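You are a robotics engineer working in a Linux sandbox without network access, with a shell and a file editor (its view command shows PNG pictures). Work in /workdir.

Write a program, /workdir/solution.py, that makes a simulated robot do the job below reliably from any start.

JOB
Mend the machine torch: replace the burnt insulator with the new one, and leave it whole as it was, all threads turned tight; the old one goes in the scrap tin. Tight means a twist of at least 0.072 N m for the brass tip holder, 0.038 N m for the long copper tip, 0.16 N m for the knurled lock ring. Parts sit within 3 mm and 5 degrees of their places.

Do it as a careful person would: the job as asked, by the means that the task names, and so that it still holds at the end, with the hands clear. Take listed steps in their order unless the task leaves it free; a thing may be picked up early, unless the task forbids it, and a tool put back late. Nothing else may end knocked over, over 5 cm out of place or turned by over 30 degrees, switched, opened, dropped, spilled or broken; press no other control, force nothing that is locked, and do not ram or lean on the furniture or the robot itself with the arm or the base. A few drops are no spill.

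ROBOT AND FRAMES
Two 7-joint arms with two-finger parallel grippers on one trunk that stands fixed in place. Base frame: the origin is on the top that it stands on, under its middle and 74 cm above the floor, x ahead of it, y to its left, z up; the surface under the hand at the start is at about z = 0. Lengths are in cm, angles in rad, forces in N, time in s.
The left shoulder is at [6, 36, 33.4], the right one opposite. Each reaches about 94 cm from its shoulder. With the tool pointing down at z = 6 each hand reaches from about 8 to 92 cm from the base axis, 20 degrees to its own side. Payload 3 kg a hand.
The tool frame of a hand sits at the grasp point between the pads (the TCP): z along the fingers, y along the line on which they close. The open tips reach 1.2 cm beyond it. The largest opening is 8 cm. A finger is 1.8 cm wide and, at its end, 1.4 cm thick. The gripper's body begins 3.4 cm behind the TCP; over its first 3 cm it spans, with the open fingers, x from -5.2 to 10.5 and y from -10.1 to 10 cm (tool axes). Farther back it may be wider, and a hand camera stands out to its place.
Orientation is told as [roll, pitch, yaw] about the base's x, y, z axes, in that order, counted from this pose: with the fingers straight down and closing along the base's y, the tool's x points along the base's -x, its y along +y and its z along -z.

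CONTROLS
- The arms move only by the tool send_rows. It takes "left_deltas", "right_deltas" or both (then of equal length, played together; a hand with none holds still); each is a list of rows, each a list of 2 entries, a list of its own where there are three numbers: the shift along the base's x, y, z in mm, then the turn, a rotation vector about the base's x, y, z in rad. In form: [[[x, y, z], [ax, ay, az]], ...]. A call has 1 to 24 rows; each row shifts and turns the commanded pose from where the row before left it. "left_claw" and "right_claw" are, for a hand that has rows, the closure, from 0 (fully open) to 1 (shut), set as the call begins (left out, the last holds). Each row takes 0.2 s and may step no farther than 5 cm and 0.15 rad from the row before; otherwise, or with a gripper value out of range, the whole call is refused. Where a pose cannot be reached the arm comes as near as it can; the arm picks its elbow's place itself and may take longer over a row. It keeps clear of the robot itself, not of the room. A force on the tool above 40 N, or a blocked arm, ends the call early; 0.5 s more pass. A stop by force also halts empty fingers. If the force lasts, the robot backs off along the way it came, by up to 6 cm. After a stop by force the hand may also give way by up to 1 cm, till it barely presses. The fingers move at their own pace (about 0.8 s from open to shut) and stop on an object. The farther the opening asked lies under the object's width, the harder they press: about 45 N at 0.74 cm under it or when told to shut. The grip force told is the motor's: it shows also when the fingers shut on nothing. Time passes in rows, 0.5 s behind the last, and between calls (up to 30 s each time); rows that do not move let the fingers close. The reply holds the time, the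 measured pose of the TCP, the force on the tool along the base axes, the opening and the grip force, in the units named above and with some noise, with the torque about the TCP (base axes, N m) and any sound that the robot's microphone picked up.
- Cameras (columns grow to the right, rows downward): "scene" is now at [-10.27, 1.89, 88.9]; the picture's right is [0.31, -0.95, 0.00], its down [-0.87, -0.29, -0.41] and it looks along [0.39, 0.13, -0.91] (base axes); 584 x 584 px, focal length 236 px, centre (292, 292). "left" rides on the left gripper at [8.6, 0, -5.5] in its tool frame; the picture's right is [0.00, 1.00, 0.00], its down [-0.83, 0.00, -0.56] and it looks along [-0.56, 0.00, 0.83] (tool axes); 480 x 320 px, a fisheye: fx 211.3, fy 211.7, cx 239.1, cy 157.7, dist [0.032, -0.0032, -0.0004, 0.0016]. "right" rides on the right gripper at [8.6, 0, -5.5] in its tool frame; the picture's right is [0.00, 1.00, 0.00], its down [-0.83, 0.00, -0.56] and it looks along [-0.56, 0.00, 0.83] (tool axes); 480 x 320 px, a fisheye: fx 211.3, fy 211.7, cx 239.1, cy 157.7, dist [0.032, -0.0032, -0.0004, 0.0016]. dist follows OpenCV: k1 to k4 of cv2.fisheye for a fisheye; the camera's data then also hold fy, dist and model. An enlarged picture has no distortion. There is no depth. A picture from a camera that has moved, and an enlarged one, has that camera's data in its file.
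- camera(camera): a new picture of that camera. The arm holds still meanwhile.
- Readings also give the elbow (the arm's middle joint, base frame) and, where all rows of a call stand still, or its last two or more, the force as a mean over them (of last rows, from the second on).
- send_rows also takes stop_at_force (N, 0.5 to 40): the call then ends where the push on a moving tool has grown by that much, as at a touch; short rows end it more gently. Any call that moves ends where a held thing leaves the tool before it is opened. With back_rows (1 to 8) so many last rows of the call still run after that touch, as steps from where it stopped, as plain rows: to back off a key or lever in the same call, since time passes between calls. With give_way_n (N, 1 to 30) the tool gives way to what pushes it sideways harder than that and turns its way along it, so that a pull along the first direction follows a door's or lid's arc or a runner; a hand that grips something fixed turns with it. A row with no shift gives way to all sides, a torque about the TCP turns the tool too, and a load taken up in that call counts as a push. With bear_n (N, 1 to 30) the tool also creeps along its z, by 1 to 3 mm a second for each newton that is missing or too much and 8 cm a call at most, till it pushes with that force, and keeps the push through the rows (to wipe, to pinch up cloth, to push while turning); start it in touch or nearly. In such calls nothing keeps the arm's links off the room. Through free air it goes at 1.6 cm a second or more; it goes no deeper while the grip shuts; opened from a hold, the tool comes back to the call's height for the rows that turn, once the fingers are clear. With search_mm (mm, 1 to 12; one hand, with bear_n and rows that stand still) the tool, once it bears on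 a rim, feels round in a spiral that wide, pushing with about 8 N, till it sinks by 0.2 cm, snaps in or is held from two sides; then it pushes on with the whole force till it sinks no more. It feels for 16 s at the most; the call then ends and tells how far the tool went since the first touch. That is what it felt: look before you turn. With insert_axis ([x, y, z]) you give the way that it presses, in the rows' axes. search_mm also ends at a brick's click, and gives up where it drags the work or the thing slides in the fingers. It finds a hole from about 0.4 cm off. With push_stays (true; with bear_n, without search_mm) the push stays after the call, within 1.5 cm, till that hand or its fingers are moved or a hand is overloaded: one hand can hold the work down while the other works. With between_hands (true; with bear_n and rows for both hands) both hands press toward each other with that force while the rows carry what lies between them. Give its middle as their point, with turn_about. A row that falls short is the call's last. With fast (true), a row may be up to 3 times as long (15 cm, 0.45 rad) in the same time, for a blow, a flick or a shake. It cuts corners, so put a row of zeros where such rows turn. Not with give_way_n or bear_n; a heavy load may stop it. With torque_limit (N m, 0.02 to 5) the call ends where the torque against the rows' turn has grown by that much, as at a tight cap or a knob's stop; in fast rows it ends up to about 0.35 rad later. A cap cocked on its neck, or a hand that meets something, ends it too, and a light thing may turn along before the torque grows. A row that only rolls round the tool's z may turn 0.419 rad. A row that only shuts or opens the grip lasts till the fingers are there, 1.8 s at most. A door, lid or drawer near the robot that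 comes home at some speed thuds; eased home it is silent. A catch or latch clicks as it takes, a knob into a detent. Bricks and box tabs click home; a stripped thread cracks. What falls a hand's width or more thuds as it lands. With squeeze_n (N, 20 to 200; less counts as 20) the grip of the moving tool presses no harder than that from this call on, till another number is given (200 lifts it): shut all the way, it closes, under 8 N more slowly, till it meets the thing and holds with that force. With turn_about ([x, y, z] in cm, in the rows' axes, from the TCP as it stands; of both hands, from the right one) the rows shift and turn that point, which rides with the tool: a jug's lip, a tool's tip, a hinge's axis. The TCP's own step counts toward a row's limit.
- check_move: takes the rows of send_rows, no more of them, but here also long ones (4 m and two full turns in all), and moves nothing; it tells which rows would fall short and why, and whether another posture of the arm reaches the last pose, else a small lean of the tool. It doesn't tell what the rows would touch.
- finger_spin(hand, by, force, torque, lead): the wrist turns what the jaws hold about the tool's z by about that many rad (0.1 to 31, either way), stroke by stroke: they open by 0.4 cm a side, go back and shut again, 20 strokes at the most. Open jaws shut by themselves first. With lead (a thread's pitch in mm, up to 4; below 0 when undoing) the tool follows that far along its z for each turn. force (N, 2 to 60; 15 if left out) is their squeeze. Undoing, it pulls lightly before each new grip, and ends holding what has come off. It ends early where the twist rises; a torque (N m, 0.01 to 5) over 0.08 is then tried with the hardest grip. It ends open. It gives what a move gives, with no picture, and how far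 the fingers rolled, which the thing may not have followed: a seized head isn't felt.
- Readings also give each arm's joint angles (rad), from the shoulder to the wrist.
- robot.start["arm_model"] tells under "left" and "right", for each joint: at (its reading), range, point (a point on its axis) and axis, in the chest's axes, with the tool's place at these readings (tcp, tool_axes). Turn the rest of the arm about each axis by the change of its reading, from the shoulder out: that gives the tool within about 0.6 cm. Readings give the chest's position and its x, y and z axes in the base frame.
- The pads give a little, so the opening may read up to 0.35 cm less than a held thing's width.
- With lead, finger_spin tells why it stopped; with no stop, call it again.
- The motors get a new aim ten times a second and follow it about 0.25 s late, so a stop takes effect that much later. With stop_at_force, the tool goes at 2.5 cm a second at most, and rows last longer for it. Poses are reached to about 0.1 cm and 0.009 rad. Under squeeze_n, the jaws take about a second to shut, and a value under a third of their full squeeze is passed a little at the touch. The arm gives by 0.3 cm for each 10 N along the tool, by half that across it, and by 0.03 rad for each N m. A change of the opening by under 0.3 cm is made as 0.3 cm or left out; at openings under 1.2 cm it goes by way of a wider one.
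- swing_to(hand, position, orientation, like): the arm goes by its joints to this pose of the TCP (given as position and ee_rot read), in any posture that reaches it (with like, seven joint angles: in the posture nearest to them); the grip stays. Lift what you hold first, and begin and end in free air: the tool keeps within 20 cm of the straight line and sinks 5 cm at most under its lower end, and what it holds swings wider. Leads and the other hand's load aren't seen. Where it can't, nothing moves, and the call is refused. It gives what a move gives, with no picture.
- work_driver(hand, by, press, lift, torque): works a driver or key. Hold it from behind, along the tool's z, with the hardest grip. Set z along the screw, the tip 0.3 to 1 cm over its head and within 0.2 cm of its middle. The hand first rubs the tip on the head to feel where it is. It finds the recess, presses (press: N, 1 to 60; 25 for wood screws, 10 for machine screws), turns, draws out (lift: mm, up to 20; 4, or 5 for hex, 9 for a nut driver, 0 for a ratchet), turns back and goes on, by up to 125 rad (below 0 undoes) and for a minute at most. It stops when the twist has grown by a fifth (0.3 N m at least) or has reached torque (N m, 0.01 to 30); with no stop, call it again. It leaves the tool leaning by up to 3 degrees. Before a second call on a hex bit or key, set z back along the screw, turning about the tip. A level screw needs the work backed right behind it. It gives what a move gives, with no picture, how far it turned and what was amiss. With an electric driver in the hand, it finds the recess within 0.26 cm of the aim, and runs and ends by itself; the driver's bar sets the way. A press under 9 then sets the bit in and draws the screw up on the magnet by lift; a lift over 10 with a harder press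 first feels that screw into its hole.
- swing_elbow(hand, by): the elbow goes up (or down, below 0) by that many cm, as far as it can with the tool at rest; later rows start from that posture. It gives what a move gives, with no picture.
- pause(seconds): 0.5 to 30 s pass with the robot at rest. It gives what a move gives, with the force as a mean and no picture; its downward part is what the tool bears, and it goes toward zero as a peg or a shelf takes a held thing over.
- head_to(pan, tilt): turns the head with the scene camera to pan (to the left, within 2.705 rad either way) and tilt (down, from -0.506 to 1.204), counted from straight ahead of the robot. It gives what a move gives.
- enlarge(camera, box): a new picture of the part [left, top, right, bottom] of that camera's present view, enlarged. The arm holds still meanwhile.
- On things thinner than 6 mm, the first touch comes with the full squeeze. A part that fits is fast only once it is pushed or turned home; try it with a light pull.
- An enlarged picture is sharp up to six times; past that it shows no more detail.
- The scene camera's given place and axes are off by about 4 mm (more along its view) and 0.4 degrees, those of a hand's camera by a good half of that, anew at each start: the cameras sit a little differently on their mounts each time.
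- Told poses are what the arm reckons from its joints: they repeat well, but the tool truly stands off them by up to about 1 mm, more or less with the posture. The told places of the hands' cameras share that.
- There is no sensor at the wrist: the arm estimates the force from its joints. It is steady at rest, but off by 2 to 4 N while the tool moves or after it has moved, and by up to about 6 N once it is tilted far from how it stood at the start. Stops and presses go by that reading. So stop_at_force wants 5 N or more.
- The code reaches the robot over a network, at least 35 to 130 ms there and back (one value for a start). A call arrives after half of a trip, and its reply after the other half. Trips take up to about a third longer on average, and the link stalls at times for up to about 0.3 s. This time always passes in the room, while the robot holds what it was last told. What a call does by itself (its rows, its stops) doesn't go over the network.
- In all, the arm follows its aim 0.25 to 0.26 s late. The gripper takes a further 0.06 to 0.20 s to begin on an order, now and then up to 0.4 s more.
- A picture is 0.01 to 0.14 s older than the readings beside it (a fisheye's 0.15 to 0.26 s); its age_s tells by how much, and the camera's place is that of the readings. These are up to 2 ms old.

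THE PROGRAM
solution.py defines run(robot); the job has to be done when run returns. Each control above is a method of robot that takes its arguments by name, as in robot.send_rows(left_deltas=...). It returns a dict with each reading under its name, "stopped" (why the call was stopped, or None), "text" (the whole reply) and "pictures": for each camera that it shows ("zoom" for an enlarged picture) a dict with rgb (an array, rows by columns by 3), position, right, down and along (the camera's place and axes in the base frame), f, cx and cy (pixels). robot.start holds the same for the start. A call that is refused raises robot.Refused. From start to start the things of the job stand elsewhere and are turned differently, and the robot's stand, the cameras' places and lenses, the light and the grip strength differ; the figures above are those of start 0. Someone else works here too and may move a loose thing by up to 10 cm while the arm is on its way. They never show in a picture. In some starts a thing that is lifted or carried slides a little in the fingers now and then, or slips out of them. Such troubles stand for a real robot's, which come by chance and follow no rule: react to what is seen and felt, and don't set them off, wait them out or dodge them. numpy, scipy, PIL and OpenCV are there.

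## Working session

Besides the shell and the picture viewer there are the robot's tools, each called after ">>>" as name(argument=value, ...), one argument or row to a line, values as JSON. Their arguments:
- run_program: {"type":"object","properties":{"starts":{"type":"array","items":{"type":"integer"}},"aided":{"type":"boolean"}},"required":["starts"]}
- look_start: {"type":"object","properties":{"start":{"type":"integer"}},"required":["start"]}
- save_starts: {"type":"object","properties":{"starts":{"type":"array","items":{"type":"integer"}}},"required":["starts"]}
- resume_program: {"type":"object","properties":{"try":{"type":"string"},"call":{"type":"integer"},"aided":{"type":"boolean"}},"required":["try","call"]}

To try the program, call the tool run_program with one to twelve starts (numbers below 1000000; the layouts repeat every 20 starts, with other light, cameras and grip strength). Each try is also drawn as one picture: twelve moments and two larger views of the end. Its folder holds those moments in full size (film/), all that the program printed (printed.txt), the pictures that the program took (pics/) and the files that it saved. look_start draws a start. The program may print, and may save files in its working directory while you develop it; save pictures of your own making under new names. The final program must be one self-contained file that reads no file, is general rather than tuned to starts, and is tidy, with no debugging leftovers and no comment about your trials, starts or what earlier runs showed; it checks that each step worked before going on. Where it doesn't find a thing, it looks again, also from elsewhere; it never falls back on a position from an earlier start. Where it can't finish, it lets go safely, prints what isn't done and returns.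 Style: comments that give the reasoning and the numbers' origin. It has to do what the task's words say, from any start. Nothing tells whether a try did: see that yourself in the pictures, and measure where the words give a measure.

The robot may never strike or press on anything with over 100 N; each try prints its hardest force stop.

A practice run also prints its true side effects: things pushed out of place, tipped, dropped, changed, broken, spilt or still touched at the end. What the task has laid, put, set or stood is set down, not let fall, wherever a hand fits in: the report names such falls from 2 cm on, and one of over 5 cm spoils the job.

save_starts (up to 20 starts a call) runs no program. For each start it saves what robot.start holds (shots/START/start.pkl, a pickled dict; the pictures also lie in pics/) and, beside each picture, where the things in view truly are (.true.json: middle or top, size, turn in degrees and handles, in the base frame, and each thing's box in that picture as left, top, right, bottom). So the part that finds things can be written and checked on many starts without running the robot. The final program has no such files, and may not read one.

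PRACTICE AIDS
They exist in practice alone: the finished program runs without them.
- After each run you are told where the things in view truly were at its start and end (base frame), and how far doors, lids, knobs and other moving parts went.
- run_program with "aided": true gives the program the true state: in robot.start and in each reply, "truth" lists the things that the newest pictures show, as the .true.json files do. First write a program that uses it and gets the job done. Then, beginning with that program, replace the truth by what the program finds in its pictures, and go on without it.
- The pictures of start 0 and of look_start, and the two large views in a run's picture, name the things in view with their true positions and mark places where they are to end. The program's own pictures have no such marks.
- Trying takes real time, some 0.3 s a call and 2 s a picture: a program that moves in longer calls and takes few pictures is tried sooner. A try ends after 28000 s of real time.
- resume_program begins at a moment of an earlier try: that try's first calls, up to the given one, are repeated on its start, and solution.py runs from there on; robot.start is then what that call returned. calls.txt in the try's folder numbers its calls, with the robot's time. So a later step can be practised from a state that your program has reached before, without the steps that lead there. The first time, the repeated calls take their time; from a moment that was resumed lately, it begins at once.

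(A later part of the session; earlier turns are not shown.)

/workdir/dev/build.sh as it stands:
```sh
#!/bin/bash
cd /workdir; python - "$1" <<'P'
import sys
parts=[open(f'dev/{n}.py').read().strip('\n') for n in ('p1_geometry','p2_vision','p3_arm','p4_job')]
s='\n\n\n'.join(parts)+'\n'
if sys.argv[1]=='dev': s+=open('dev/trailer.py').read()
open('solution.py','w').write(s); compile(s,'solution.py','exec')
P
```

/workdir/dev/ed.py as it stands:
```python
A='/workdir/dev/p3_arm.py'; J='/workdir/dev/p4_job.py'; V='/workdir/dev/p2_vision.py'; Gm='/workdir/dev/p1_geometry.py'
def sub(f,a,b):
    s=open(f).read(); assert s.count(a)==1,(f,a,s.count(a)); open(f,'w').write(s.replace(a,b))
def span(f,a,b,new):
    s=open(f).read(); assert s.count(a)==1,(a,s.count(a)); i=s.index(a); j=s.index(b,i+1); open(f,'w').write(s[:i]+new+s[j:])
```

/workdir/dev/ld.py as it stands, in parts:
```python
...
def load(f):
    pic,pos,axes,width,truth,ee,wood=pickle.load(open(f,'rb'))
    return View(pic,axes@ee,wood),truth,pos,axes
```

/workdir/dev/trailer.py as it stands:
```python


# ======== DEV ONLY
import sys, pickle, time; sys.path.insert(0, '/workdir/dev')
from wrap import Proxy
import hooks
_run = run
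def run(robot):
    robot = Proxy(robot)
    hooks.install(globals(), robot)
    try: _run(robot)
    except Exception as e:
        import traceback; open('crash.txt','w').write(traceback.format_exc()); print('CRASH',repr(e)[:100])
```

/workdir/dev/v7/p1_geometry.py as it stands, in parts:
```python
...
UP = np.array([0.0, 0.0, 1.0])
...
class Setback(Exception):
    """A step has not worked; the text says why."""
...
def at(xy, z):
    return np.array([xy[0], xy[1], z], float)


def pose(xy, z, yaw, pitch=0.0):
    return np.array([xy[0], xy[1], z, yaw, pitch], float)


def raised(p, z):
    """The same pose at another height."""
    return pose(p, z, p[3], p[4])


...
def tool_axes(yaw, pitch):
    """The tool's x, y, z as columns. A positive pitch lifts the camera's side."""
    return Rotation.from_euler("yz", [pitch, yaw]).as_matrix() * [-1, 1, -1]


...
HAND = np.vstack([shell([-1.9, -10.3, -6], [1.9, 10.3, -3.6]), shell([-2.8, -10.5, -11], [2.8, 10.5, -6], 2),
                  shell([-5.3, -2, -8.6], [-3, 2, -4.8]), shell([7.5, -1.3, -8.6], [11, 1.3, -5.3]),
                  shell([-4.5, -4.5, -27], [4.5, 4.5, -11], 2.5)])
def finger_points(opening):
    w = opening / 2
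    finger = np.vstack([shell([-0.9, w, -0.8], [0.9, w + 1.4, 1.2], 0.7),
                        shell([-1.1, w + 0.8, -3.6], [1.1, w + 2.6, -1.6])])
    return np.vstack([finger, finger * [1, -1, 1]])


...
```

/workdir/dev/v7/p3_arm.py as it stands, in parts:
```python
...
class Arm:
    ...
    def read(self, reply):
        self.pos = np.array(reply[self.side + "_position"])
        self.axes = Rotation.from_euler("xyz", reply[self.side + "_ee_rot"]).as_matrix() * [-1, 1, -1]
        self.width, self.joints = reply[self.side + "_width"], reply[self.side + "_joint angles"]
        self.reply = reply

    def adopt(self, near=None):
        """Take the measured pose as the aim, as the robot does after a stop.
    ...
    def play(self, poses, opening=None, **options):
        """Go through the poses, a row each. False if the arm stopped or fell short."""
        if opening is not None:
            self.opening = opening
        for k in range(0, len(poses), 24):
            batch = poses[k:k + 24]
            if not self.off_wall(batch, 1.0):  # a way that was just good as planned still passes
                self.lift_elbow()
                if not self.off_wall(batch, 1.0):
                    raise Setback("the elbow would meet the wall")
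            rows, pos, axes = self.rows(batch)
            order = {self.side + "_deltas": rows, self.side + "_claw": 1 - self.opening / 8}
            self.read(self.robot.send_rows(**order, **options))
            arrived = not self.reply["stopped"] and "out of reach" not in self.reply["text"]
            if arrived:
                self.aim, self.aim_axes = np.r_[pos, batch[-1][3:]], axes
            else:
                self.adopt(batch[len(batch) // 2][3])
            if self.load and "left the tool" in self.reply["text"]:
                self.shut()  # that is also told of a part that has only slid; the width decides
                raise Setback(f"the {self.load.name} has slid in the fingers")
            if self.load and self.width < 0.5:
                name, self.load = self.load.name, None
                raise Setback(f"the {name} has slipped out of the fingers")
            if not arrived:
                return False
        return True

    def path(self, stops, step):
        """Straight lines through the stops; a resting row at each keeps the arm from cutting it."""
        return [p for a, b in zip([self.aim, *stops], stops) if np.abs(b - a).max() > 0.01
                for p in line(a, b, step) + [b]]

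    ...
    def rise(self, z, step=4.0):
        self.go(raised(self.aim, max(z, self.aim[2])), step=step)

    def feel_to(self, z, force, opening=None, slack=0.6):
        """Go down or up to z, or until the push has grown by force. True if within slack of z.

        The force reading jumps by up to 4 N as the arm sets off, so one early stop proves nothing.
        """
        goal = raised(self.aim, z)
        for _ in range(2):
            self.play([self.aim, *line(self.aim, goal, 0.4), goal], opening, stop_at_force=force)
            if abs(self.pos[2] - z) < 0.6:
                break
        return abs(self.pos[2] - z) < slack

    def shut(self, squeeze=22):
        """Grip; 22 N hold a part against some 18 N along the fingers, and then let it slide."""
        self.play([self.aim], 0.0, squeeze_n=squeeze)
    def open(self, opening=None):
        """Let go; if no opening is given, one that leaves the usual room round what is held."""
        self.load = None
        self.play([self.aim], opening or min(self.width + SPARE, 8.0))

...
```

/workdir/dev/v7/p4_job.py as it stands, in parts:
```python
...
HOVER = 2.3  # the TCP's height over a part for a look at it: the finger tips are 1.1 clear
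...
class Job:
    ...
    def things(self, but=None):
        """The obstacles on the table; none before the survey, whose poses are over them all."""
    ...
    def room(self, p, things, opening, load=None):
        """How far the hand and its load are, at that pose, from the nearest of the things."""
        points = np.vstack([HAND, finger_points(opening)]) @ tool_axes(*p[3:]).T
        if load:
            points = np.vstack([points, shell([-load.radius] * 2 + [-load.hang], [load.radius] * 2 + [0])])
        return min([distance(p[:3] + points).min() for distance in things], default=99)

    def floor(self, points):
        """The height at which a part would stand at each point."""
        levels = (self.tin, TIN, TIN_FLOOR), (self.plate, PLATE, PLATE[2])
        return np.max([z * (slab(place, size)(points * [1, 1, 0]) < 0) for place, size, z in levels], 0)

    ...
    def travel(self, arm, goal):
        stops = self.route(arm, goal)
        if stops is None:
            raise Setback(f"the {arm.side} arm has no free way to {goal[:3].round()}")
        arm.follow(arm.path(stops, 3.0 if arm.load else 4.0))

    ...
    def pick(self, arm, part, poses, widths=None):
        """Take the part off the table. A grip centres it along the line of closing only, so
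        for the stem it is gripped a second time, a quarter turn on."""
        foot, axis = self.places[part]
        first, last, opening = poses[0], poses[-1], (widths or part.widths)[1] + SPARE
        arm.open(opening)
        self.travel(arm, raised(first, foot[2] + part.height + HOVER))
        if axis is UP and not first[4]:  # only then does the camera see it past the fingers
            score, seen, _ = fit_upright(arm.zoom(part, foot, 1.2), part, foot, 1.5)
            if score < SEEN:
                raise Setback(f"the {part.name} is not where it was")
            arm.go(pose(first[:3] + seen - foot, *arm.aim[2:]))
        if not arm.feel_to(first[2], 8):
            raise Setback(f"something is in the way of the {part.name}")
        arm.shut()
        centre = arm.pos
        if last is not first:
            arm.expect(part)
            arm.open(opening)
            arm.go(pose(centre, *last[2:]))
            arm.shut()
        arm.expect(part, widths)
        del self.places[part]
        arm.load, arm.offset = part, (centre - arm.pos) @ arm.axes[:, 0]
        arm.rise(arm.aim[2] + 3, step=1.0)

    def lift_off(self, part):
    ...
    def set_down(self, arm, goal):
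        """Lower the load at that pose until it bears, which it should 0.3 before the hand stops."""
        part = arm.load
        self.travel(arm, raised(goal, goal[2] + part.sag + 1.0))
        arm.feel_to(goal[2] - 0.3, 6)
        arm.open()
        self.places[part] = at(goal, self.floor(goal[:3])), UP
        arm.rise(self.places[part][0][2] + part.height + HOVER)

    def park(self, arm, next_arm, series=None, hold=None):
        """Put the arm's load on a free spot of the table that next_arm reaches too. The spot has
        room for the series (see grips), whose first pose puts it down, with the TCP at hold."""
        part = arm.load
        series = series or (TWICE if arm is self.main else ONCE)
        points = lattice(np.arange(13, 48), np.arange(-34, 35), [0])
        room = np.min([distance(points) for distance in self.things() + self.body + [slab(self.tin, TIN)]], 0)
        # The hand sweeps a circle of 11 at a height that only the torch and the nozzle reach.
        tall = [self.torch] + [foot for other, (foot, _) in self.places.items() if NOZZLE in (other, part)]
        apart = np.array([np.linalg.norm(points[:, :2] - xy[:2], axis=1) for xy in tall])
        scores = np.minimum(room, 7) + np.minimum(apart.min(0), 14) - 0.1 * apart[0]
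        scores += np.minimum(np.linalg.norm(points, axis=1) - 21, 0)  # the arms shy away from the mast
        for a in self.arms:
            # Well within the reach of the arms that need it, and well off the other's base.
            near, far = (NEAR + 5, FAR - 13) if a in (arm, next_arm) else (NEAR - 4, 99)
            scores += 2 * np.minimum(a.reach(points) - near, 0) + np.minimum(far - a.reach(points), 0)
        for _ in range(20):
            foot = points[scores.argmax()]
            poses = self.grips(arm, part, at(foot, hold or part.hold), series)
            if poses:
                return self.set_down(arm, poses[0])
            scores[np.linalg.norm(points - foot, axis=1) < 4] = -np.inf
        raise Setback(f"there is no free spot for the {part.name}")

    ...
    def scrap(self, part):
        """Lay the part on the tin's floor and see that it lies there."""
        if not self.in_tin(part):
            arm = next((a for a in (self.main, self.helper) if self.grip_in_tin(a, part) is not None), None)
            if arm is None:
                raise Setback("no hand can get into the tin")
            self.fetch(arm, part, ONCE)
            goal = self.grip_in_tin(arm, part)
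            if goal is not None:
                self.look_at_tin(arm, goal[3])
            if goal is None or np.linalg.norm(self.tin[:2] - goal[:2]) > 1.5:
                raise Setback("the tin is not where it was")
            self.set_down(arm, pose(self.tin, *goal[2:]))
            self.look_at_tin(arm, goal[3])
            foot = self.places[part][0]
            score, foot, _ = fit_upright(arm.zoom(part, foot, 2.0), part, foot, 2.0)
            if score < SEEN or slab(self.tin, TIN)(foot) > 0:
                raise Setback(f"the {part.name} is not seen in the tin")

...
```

```bash
cd /workdir && grep -n "send_r.*\(reach\|short\)" runs/038_start54/log.txt | sed -E 's/ F\[[^]]*\] T\[[^]]*\]//' | cut -c1-520 | head -4; cat dev/wrap.py | head -50
```

```text
891:626 send_r r t1087.2 p[26.0,5.99,9.51] e[-0.002,-0.803,0.608] w2.62 g20.3 E[-8,-13,52] Q[2.4,0.8,-0.9,2.8,0.2,-0.6,1.0] stop_at_force=6 right hand out of reach, approached as far as the arm can: row 4 (row 4: the arm would meet the robot's body; short by 0.3 cm and 0.0 rad) noz[26.0,6.0,10.5] y125 t1 ring[26.2,6.1,6.1] y-127 t1
892:627 send_r r t1088.3 p[25.99,6.0,9.47] e[0.0,-0.803,0.608] w2.62 g19.9 E[-8,-13,52] Q[2.4,0.8,-0.9,2.8,0.2,-0.6,1.0] stop_at_force=6 right hand out of reach, approached as far as the arm can: row 2 (row 2: the arm would meet the robot's body; short by 0.4 cm and 0.0 rad) noz[26.0,6.1,10.5] y125 t1 ring[26.2,6.1,6.0] y-127 t1
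import pickle, time, numpy as np
SKIP=('left_','right_','chest','head','time_s','left joints','right joints','taken')
SHORT={'new insulator':'new','gas diffuser':'dif','long copper nozzle':'noz','brass tip holder':'hol','long copper tip':'tip','knurled lock ring':'ring','burnt insulator':'old','scrap tin':'tin','torch leaflet':'leaf','mug':'mug'}
class Proxy:
    def __init__(s,robot,n=0):
        s._r=robot; s.start=robot.start; s.Refused=robot.Refused; s.n=n; s.f=open('log.txt','w'); s.truth={}; s._truth(robot.start)
    def _truth(s,r):
        out=[]
        for t in r.get('truth') or []:
            if 'centre' in t:
                k=SHORT.get(t['name'],t['name']); o=s.truth.get(k)
                if o is None or (o['centre'],o['yaw'],o['tilt'])!=(t['centre'],t['yaw'],t['tilt']): out.append(f"{k}{t['centre']} y{t['yaw']:.0f} t{t['tilt']}")
                s.truth[k]=t
        return ' '.join(out).replace(', ',',')
    def note(s,*a): print('#',*a,file=s.f,flush=True)
    def __getattr__(s,name):
        def call(**kw):
            r=getattr(s._r,name)(**kw); s.n+=1
            h='left' if 'left_deltas' in kw or kw.get('hand')=='left' or kw.get('camera')=='left' else 'right'
            o={k:(round(v,2) if isinstance(v,float) else v) for k,v in kw.items() if not k.endswith(('_deltas','_claw')) and k not in('hand','like')}
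            line=f"{s.n} {name[:6]} {h[0]}"
            if h+'_position' in r and name not in('camera','enlarge','check_move'):
                f=lambda k:str(r[h+k]).replace(', ',',')
                line+=f" t{r['time_s']} p{f('_position')} e{f('_ee_rot')} F{f('_contact_force')} T{f('_torque')} w{r[h+'_width']} g{r[h+'_finger_force']} E{[round(v) for v in r[h+'_elbow']]} Q{[round(v,1) for v in r[h+'_joint angles']]}".replace(', ',',')
            ex=[l[:160] for l in r['text'].split('\n') if not l.startswith(SKIP) and name!='enlarge']
            print(line,' '.join(f'{k}={v}' for k,v in o.items()),'|'.join(ex),s._truth(r),file=s.f,flush=True)
            return r
        return call
```

```bash
cd /workdir && python - <<'E'
import sys; sys.path.insert(0,'dev')
from ed import *
sub(A,'''        self.reply = reply

''','''        self.reply, self.short = reply, "out of reach" in reply["text"]

''')
sub(A,'''            arrived = not self.reply["stopped"] and "out of reach" not in self.reply["text"]
''','''            arrived = not self.reply["stopped"] and not self.short
''')
sub(A,'''            if abs(self.pos[2] - z) < 0.6:
                break
        return abs(self.pos[2] - z) < slack
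''','''            if abs(self.pos[2] - z) < 0.6:
                return True
        if self.short:
            self.barred.append(self.aim)
        return abs(self.pos[2] - z) < slack
''')
sub(J,'''        """Lower the load at that pose until it bears, which it should 0.3 before the hand stops."""
        part = arm.load
        self.travel(arm, raised(goal, goal[2] + part.sag + 1.0))
        arm.feel_to(goal[2] - 0.3, 6)
        arm.open()
        self.places[part] = at(goal, self.floor(goal[:3])), UP
        arm.rise(self.places[part][0][2] + part.height + HOVER)
''','''        """Lower the load at that pose until it bears, which it should 0.3 before the hand stops.
        False, with the load still in the hand, if the arm does not reach that low."""
        part = arm.load
        self.travel(arm, raised(goal, goal[2] + part.sag + 1.0))
        if not arm.feel_to(goal[2] - 0.3, 6) and arm.short:
            return False
        arm.open()
        self.places[part] = at(goal, self.floor(goal[:3])), UP
        arm.rise(self.places[part][0][2] + part.height + HOVER)
        return True
''')
sub(J,'''            if poses:
                return self.set_down(arm, poses[0])
            scores[np.linalg''','''            if poses and self.set_down(arm, poses[0]):
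                return
            scores[np.linalg''')
sub(J,'''            self.set_down(arm, pose(self.tin, *goal[2:]))
''','''            if not self.set_down(arm, pose(self.tin, *goal[2:])):
                raise Setback(f"the {arm.side} hand does not get down into the tin")
''')
sub(J,'''        arm.rise(arm.aim[2] + 3, step=1.0)
''','''        if not arm.feel_to(arm.aim[2] + 3, 12):
            arm.open()
            raise Setback(f"the fingers have caught on something beside the {part.name}")
''')
sub(J,'''        """How far the hand and its load are, at that pose, from the nearest of the things."""
        points = np.vstack([HAND, finger_points(opening)]) @ tool_axes(*p[3:]).T
''','''        """How far the hand and its load are, at that pose, from the nearest of the things.
        The fingers count both open and half shut, so that nothing else gets between them."""
        points = np.vstack([HAND, finger_points(opening), finger_points(opening / 2)]) @ tool_axes(*p[3:]).T
''')
E
grep -n '"text"' dev/p*.py; python - <<'E'
import pickle,glob
s=pickle.load(open(sorted(glob.glob('/workdir/shots/*/start.pkl'))[0],'rb')); print(list(s.keys()))
E
```

```text
dev/p3_arm.py:32:        self.reply, self.short = reply, "out of reach" in reply["text"]
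dev/p3_arm.py:104:        return "fall short" not in reply["text"] and self.off_wall(self.path(stops, 4.0))
dev/p3_arm.py:124:            if self.load and "left the tool" in self.reply["text"]:
['stopped', 'text', 'time_s', 'left_position', 'left_ee_rot', 'left_contact_force', 'left_torque', 'left_width', 'left_finger_force', 'left_joint angles', 'left_elbow', 'right_position', 'right_ee_rot', 'right_contact_force', 'right_torque', 'right_width', 'right_finger_force', 'right_joint angles', 'right_elbow', 'chest position', 'chest axes', 'head pan, tilt', 'pictures', 'arm_model']
```

```bash
cd /workdir && rm dev/tweak.py && rm -rf dev/__pycache__ && dev/build.sh dev && df -h /workdir | tail -1 && du -sh runs
```

```text
/dev/vda        252G  8.8G   73G  11% /
7.4G	runs
```

>>> run_program(
  starts=[24],
  aided=true,
)

```text
start 24: the program ran to its end; ended at 1008 s after 492 calls; force stops 0; side effects: none; picture: runs/039_start24/film.png
truly, at the start (base frame, cm): new insulator middle [16.3, 5.0, 0.5], turned 64.0 degrees; long copper nozzle middle [32.0, 8.0, 9.8], turned -90.0 degrees; long copper tip middle [32.0, 8.0, 12.5], turned -90.0 degrees; knurled lock ring middle [32.0, 8.0, 5.4], turned -90.0 degrees; scrap tin top [26.5, 26.5, 0.4], turned -70.0 degrees; torch leaflet middle [55.2, 3.8, 13.3], turned -93.0 degrees; scrap tin middle [26.5, 26.5, 1.5], turned -70.0 degrees
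truly, at the end (base frame, cm): new insulator middle [32.0, 8.1, 7.5], turned -119.0 degrees; long copper nozzle middle [32.0, 8.0, 9.8], turned 134.0 degrees; long copper tip middle [32.0, 8.0, 12.5], turned 26.0 degrees; knurled lock ring middle [32.0, 8.0, 5.4], turned 141.0 degrees; burnt insulator middle [26.4, 26.6, 0.9], turned -100.0 degrees; scrap tin top [26.5, 26.5, 0.4], turned -70.0 degrees; mug middle [66.0, 56.0, 4.8], turned 50.0 degrees
The torch is mended and tight, and the burnt insulator is in the tin.
```

```bash
cd /workdir; python dev/sum.py 039
```

```text
039_start24 axis [-1.   0.8] Ey -40.0 ins T T T T lv 6.96 7.90 9.93 9.51 5.51 4.81 fit 0.64 loc 0.61 picks 4 srch 1 untw 0
     25 by=20 left hand out of reach, approached as far as the arm can: row 1 
     49 by=20 right hand out of reach, approached as far as the arm can: row 1 
     140 by=20 right hand out of reach, approached as far as the arm can: row 1 
     185 by=20 right hand out of reach, approached as far as the arm can: row 1 tip[32.1,8.0,16.5] y138 t0
     187 by=20 right hand out of reach, approached as far as the arm can: row 1 
     194 by=20 right hand out of reach, approached as far as the arm can: row 1 
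     200 by=20 right hand out of reach, approached as far as the arm can: row 1 
     202 by=20 right hand out of reach, approached as far as the arm can: row 1 
```

View /workdir/runs/039_start24/film.png

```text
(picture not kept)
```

>>> run_program(
  starts=[84,88,98,99,80,81,82,83,85,86,87,89],
  aided=true,
)

```text
start 84: the program ran to its end; ended at 797 s after 524 calls; force stops 0; side effects: tr holder is still touched; picture: runs/040_start84/film.png
truly, at the start (base frame, cm): new insulator middle [16.3, 5.0, 0.5], turned 64.0 degrees; long copper nozzle middle [32.0, 8.0, 9.8], turned -90.0 degrees; knurled lock ring middle [32.0, 8.0, 5.4], turned -90.0 degrees; scrap tin top [26.5, 26.5, 0.4], turned -70.0 degrees; torch leaflet middle [55.2, 3.8, 13.3], turned -93.0 degrees; mug middle [66.0, 56.0, 4.8], turned 50.0 degrees; scrap tin middle [26.5, 26.5, 1.5], turned -70.0 degrees
truly, at the end (base frame, cm): new insulator middle [32.0, 8.0, 7.5], turned -124.0 degrees; gas diffuser middle [32.0, 8.0, 8.8], turned -180.0 degrees; long copper nozzle middle [32.0, -6.0, 4.4], turned -121.0 degrees; brass tip holder middle [21.6, 7.1, 14.5], turned 136.0 degrees; long copper tip middle [22.2, 6.7, 16.2], turned 136.0 degrees; knurled lock ring middle [32.0, -6.1, 0.9], turned -113.0 degrees; burnt insulator middle [26.3, 26.7, 0.9], turned -99.0 degrees; scrap tin top [26.5, 26.5, 0.4], turned -70.0 degrees; scrap tin middle [26.5, 26.5, 1.5], turned -70.0 degrees; torch leaflet middle [55.2, 3.8, 13.3], turned -93.0 degrees; mug middle [66.0, 56.0, 4.8], turned 50.0 degrees
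Stopped, as the right arm did not get to [18. 11.  4.] (out of reach). Not done: fit the tip holder, tighten the tip holder, tighten the tip, fit the nozzle, tighten the lock ring, clear the hands.

start 88: the program ran to its end; ended at 1035 s after 521 calls; force stops 0; side effects: none; picture: runs/040_start88/film.png
truly, at the start (base frame, cm): new insulator middle [33.6, -18.9, 0.5], turned 87.0 degrees; long copper nozzle middle [32.0, 8.0, 9.8], turned -90.0 degrees; long copper tip middle [32.0, 8.0, 12.5], turned -90.0 degrees; knurled lock ring middle [32.0, 8.0, 5.4], turned -90.0 degrees; scrap tin top [36.0, 23.0, 0.4], turned -121.0 degrees; torch leaflet middle [62.1, 13.0, 13.3], turned -102.0 degrees; mug middle [66.0, 56.0, 4.8], turned 50.0 degrees
truly, at the end (base frame, cm): new insulator middle [32.0, 8.0, 7.5], turned 23.0 degrees; long copper nozzle middle [32.0, 8.0, 9.8], turned -180.0 degrees; long copper tip middle [32.0, 8.0, 12.5], turned 26.0 degrees; knurled lock ring middle [32.0, 8.0, 5.4], turned -145.0 degrees; burnt insulator middle [36.3, 22.9, 0.9], turned -33.0 degrees; scrap tin top [36.0, 23.0, 0.4], turned -121.0 degrees; mug middle [66.0, 56.0, 4.8], turned 50.0 degrees; torch leaflet middle [62.1, 13.0, 13.3], turned -102.0 degrees
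The torch is mended and tight, and the burnt insulator is in the tin.

start 98: the program ran to its end; ended at 1157 s after 602 calls; force stops 0; side effects: none; picture: runs/040_start98/film.png
truly, at the start (base frame, cm): new insulator middle [22.4, -12.4, 0.5], turned 76.0 degrees; long copper nozzle middle [27.0, 3.0, 9.8], turned -90.0 degrees; long copper tip middle [27.0, 3.0, 12.5], turned -90.0 degrees; knurled lock ring middle [27.0, 3.0, 5.4], turned -90.0 degrees; scrap tin top [25.4, 32.1, 0.4], turned -53.0 degrees; torch leaflet middle [53.9, -10.0, 13.3], turned -75.0 degrees; mug middle [61.0, 51.0, 4.8], turned 50.0 degrees; scrap tin middle [25.4, 32.1, 1.5], turned -53.0 degrees
truly, at the end (base frame, cm): new insulator middle [27.1, 3.0, 7.5], turned 178.0 degrees; gas diffuser middle [27.0, 3.0, 8.8], turned 179.0 degrees; long copper nozzle middle [27.0, 3.0, 9.8], turned 179.0 degrees; brass tip holder middle [27.0, 3.0, 10.7], turned 172.0 degrees; knurled lock ring middle [27.0, 3.0, 5.4], turned -167.0 degrees; burnt insulator middle [25.1, 31.9, 0.9], turned -42.0 degrees; scrap tin top [25.4, 32.1, 0.4], turned -53.0 degrees; mug middle [61.0, 51.0, 4.8], turned 50.0 degrees; torch leaflet middle [53.9, -10.0, 13.3], turned -75.0 degrees
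The torch is mended and tight, and the burnt insulator is in the tin.

start 99: the program ran to its end; ended at 1091 s after 568 calls; force stops 0; side effects: none; picture: runs/040_start99/film.png
truly, at the start (base frame, cm): new insulator middle [29.6, -14.7, 0.5], turned -78.0 degrees; long copper nozzle middle [27.0, 3.0, 9.8], turned -90.0 degrees; long copper tip middle [27.0, 3.0, 12.5], turned -90.0 degrees; knurled lock ring middle [27.0, 3.0, 5.4], turned -90.0 degrees; scrap tin top [29.7, 19.4, 0.4], turned -85.0 degrees; torch leaflet middle [50.2, 14.6, 13.3], turned -85.0 degrees; mug middle [61.0, 51.0, 4.8], turned 50.0 degrees
truly, at the end (base frame, cm): new insulator middle [27.0, 3.0, 7.5], turned 23.0 degrees; long copper nozzle middle [27.0, 3.0, 9.8], turned 177.0 degrees; long copper tip middle [27.0, 3.0, 12.5], turned 174.0 degrees; knurled lock ring middle [27.0, 3.0, 5.4], turned -160.0 degrees; burnt insulator middle [29.6, 19.6, 0.9], turned 137.0 degrees; scrap tin top [29.7, 19.4, 0.4], turned -85.0 degrees; mug middle [61.0, 51.0, 4.8], turned 50.0 degrees; torch leaflet middle [50.2, 14.6, 13.3], turned -85.0 degrees
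The torch is mended and tight, and the burnt insulator is in the tin.

start 80: the program ran to its end; ended at 972 s after 488 calls; force stops 0; side effects: none; picture: runs/040_start80/film.png
truly, at the start (base frame, cm): new insulator middle [19.9, -12.7, 0.5], turned 115.0 degrees; long copper nozzle middle [32.0, -2.0, 9.8], turned -90.0 degrees; long copper tip middle [32.0, -2.0, 12.5], turned -90.0 degrees; knurled lock ring middle [32.0, -2.0, 5.4], turned -90.0 degrees; scrap tin top [37.6, 26.0, 0.4], turned -59.0 degrees; torch leaflet middle [52.7, -10.3, 13.3], turned -73.0 degrees; mug middle [66.0, 46.0, 4.8], turned 50.0 degrees; scrap tin middle [37.6, 26.0, 1.5], turned -59.0 degrees
truly, at the end (base frame, cm): long copper nozzle middle [32.0, -2.0, 9.8], turned 178.0 degrees; brass tip holder middle [32.0, -2.0, 10.7], turned 175.0 degrees; long copper tip middle [32.0, -2.0, 12.5], turned 175.0 degrees; knurled lock ring middle [32.0, -2.0, 5.4], turned -128.0 degrees; burnt insulator middle [37.4, 25.9, 0.9], turned -38.0 degrees; scrap tin top [37.6, 26.0, 0.4], turned -59.0 degrees; mug middle [66.0, 46.0, 4.8], turned 50.0 degrees; torch leaflet middle [52.7, -10.3, 13.3], turned -73.0 degrees; scrap tin middle [37.6, 26.0, 1.5], turned -59.0 degrees
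The torch is mended and tight, and the burnt insulator is in the tin.

start 81: the program ran to its end; ended at 968 s after 478 calls; force stops 0; side effects: none; picture: runs/040_start81/film.png
truly, at the start (base frame, cm): new insulator middle [40.5, -11.5, 0.5], turned 62.0 degrees; long copper nozzle middle [32.0, -12.0, 9.8], turned -90.0 degrees; long copper tip middle [32.0, -12.0, 12.5], turned -90.0 degrees; knurled lock ring middle [32.0, -12.0, 5.4], turned -90.0 degrees; scrap tin top [44.1, 7.7, 0.4], turned -56.0 degrees; torch leaflet middle [56.8, -24.0, 13.3], turned -96.0 degrees; scrap tin middle [44.1, 7.7, 1.5], turned -56.0 degrees; mug middle [66.0, 36.0, 4.8], turned 50.0 degrees
truly, at the end (base frame, cm): new insulator middle [32.0, -12.0, 7.5], turned 130.0 degrees; gas diffuser middle [32.0, -12.0, 8.8], turned 179.0 degrees; long copper nozzle middle [32.0, -12.0, 9.8], turned 180.0 degrees; long copper tip middle [32.0, -12.0, 12.5], turned 168.0 degrees; knurled lock ring middle [32.0, -12.0, 5.4], turned 180.0 degrees; burnt insulator middle [43.6, 7.6, 0.9], turned -29.0 degrees; scrap tin top [44.1, 7.7, 0.4], turned -56.0 degrees; torch leaflet middle [56.8, -24.0, 13.3], turned -96.0 degrees; mug middle [66.0, 36.0, 4.8], turned 50.0 degrees
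The torch is mended and tight, and the burnt insulator is in the tin.

start 82: the program ran to its end; ended at 1044 s after 530 calls; force stops 0; side effects: none; picture: runs/040_start82/film.png
truly, at the start (base frame, cm): new insulator middle [11.0, -12.4, 0.5], turned 93.0 degrees; long copper nozzle middle [27.0, -7.0, 9.8], turned -90.0 degrees; long copper tip middle [27.0, -7.0, 12.5], turned -90.0 degrees; knurled lock ring middle [27.0, -7.0, 5.4], turned -90.0 degrees; scrap tin top [31.2, 7.7, 0.4], turned -104.0 degrees; torch leaflet middle [55.0, -14.9, 13.3], turned -79.0 degrees; scrap tin middle [31.2, 7.7, 1.5], turned -104.0 degrees; mug middle [61.0, 41.0, 4.8], turned 50.0 degrees
truly, at the end (base frame, cm): new insulator middle [27.0, -7.0, 7.5], turned -150.0 degrees; gas diffuser middle [27.0, -7.0, 8.8], turned -172.0 degrees; long copper nozzle middle [27.0, -7.0, 9.8], turned -180.0 degrees; brass tip holder middle [27.0, -7.0, 10.7], turned 168.0 degrees; long copper tip middle [27.0, -7.0, 12.5], turned 167.0 degrees; knurled lock ring middle [27.0, -7.0, 5.4], turned 180.0 degrees; burnt insulator middle [31.2, 7.4, 0.9], turned -67.0 degrees; scrap tin top [31.2, 7.7, 0.4], turned -104.0 degrees; mug middle [61.0, 41.0, 4.8], turned 50.0 degrees; torch leaflet middle [55.0, -14.9, 13.3], turned -79.0 degrees
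The torch is mended and tight, and the burnt insulator is in the tin.

start 83: the program ran to its end; ended at 1085 s after 530 calls; force stops 0; side effects: none; picture: runs/040_start83/film.png
truly, at the start (base frame, cm): new insulator middle [37.3, -1.1, 0.5], turned 19.0 degrees; long copper nozzle middle [32.0, -12.0, 9.8], turned -90.0 degrees; long copper tip middle [32.0, -12.0, 12.5], turned -90.0 degrees; knurled lock ring middle [32.0, -12.0, 5.4], turned -90.0 degrees; scrap tin top [25.8, 12.4, 0.4], turned -96.0 degrees; torch leaflet middle [56.1, -7.7, 13.3], turned -100.0 degrees
truly, at the end (base frame, cm): new insulator middle [32.0, -12.0, 7.5], turned 14.0 degrees; gas diffuser middle [32.0, -12.0, 8.8], turned 178.0 degrees; long copper nozzle middle [32.0, -12.0, 9.8], turned 180.0 degrees; brass tip holder middle [32.0, -12.0, 10.7], turned 169.0 degrees; long copper tip middle [32.0, -12.0, 12.5], turned 169.0 degrees; knurled lock ring middle [32.0, -12.0, 5.4], turned -179.0 degrees; burnt insulator middle [25.9, 12.7, 0.9], turned 133.0 degrees; scrap tin top [25.8, 12.4, 0.4], turned -96.0 degrees; mug middle [66.0, 36.0, 4.8], turned 50.0 degrees
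The torch is mended and tight, and the burnt insulator is in the tin.

start 85: the program ran to its end; ended at 1077 s after 572 calls; force stops 0; side effects: none; picture: runs/040_start85/film.png
truly, at the start (base frame, cm): new insulator middle [31.3, -17.6, 0.5], turned 144.0 degrees; long copper nozzle middle [27.0, -7.0, 9.8], turned -90.0 degrees; long copper tip middle [27.0, -7.0, 12.5], turned -90.0 degrees; knurled lock ring middle [27.0, -7.0, 5.4], turned -90.0 degrees; scrap tin top [18.3, 18.1, 0.4], turned -86.0 degrees; torch leaflet middle [53.9, -4.5, 13.3], turned -77.0 degrees; mug middle [61.0, 41.0, 4.8], turned 50.0 degrees
truly, at the end (base frame, cm): new insulator middle [27.0, -7.0, 7.5], turned 108.0 degrees; long copper nozzle middle [27.0, -7.0, 9.8], turned -178.0 degrees; knurled lock ring middle [27.0, -7.0, 5.4], turned -176.0 degrees; burnt insulator middle [18.3, 18.4, 0.9], turned -16.0 degrees; scrap tin top [18.3, 18.1, 0.4], turned -86.0 degrees; mug middle [61.0, 41.0, 4.8], turned 50.0 degrees
The torch is mended and tight, and the burnt insulator is in the tin.

start 86: the program ran to its end; ended at 1367 s after 783 calls; force stops 0; side effects: none; picture: runs/040_start86/film.png
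truly, at the start (base frame, cm): new insulator middle [32.1, -21.9, 0.5], turned -70.0 degrees; long copper nozzle middle [27.0, -12.0, 9.8], turned -90.0 degrees; long copper tip middle [27.0, -12.0, 12.5], turned -90.0 degrees; knurled lock ring middle [27.0, -12.0, 5.4], turned -90.0 degrees; scrap tin top [22.7, 15.4, 0.4], turned -107.0 degrees; torch leaflet middle [57.3, -9.0, 13.3], turned -94.0 degrees; mug middle [61.0, 36.0, 4.8], turned 50.0 degrees
truly, at the end (base frame, cm): new insulator middle [27.0, -12.0, 7.5], turned -144.0 degrees; long copper nozzle middle [27.0, -12.0, 9.8], turned 180.0 degrees; long copper tip middle [27.0, -12.0, 12.5], turned 44.0 degrees; knurled lock ring middle [27.0, -12.0, 5.4], turned -138.0 degrees; burnt insulator middle [22.9, 15.8, 0.9], turned 21.0 degrees; scrap tin top [22.7, 15.4, 0.4], turned -107.0 degrees; mug middle [61.0, 36.0, 4.8], turned 50.0 degrees; torch leaflet middle [57.3, -9.0, 13.3], turned -94.0 degrees
The torch is mended and tight, and the burnt insulator is in the tin.

start 87: the program ran to its end; ended at 994 s after 505 calls; force stops 0; side effects: none; picture: runs/040_start87/film.png
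truly, at the start (base frame, cm): new insulator middle [18.2, -18.4, 0.5], turned -144.0 degrees; long copper nozzle middle [32.0, -2.0, 9.8], turned -90.0 degrees; long copper tip middle [32.0, -2.0, 12.5], turned -90.0 degrees; knurled lock ring middle [32.0, -2.0, 5.4], turned -90.0 degrees; scrap tin top [32.6, 27.9, 0.4], turned -87.0 degrees; torch leaflet middle [55.9, -0.6, 13.3], turned -91.0 degrees; scrap tin middle [32.6, 27.9, 1.5], turned -87.0 degrees
truly, at the end (base frame, cm): new insulator middle [32.0, -2.0, 7.5], turned -130.0 degrees; long copper nozzle middle [32.0, -2.0, 9.8], turned 179.0 degrees; knurled lock ring middle [32.0, -2.0, 5.4], turned 178.0 degrees; scrap tin top [32.6, 27.9, 0.4], turned -87.0 degrees; mug middle [66.0, 46.0, 4.8], turned 50.0 degrees
The torch is mended and tight, and the burnt insulator is in the tin.

start 89: the program ran to its end; ended at 1013 s after 505 calls; force stops 0; side effects: none; picture: runs/040_start89/film.png
truly, at the start (base frame, cm): new insulator middle [28.9, -24.9, 0.5], turned -65.0 degrees; long copper nozzle middle [32.0, -2.0, 9.8], turned -90.0 degrees; long copper tip middle [32.0, -2.0, 12.5], turned -90.0 degrees; knurled lock ring middle [32.0, -2.0, 5.4], turned -90.0 degrees; scrap tin top [25.0, 20.4, 0.4], turned -106.0 degrees; mug middle [66.0, 46.0, 4.8], turned 50.0 degrees; torch leaflet middle [59.1, -7.3, 13.3], turned -78.0 degrees; scrap tin middle [25.0, 20.4, 1.5], turned -106.0 degrees
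truly, at the end (base frame, cm): new insulator middle [32.0, -2.0, 7.5], turned -58.0 degrees; long copper nozzle middle [32.0, -2.0, 9.8], turned 179.0 degrees; knurled lock ring middle [32.0, -2.0, 5.4], turned -176.0 degrees; burnt insulator middle [25.2, 20.5, 0.9], turned -6.0 degrees; scrap tin top [25.0, 20.4, 0.4], turned -106.0 degrees; mug middle [66.0, 46.0, 4.8], turned 50.0 degrees
The torch is mended and tight, and the burnt insulator is in the tin.
```

```bash
cd /workdir && python dev/sum.py 040 | grep -v "by=20" | cut -c1-200
```

```text
040_start80 axis [-21.4 139.8] Ey -38.0 ins T T T T lv 7.05 7.81 9.99 9.63 5.33 4.93 fit 0.56 loc 0.59 picks 4 srch 1 untw 0
040_start81 axis [   7.5 -140. ] Ey -39.0 ins T T T T lv 7.08 7.87 9.99 9.69 5.36 4.84 fit 0.51 loc 0.57 picks 4 srch 1 untw 0
040_start82 axis [-20.3 141.1] Ey -38.0 ins T T T T lv 7.17 7.93 10.0 9.69 5.42 4.81 fit 0.39 loc 0.61 picks 4 srch 1 untw 0
040_start83 axis [140.3 -10.4] Ey -41.0 ins T T T T lv 6.18 6.15 6.03 6.99 7.78 10.0 9.63 5.36 4.57 fit 0.04 loc 0.6 picks 6 srch 2 untw 0
     L296 pick Setback the burnt insulator is not where it was
040_start84 axis [-0.6  0.6] Ey -41.0 ins T T lv 9.57 9.42 9.57 7.05 7.93 9.78 9.45 9.60 fit 0.03 loc 0.61 picks 6 srch 4 untw 2
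     192 stopped in row 6 (right hand): the held thing left the tool; the commanded pose is now the measured one tip[14.9,9.4,0.8] y-49 t90
040_start85 axis [ -61.1 -130.3] Ey -49.0 ins T T T T lv 7.05 7.99 10.0 9.66 5.42 4.93 fit 0.49 loc 0.61 picks 6 srch 1 untw 0
040_start86 axis [-130.4  -58.6] Ey -41.0 ins T T T T lv 6.99 8.11 9.99 9.54 5.36 4.72 fit 0.51 loc 0.61 picks 6 srch 1 untw 0
040_start87 axis [0.4 0.6] Ey -37.0 ins T T T T lv 6.96 7.84 9.96 9.63 5.45 4.75 fit 0.5 loc 0.63 picks 5 srch 1 untw 1
040_start88 axis [138.7 -29.8] Ey -41.0 ins T T T T lv 6.90 7.99 9.90 9.39 5.45 4.63 fit 0.6 loc 0.59 picks 4 srch 1 untw 0
040_start89 axis [118.6  80.1] Ey -38.0 ins T T T T lv 6.93 7.90 9.96 9.60 5.42 4.57 fit 0.52 loc 0.58 picks 5 srch 1 untw 0
040_start98 axis [-100.1 -138.6] Ey -38.0 ins T T T T lv 6.24 6.00 6.03 6.99 8.02 9.93 9.66 5.48 4.93 fit 0.08 loc 0.62 picks 6 srch 2 untw 0
040_start99 axis [-0.6  0.6] Ey -38.0 ins T T T T lv 7.05 7.96 9.96 9.66 5.42 4.48 fit 0.62 loc 0.6 picks 5 srch 1 untw 0
```

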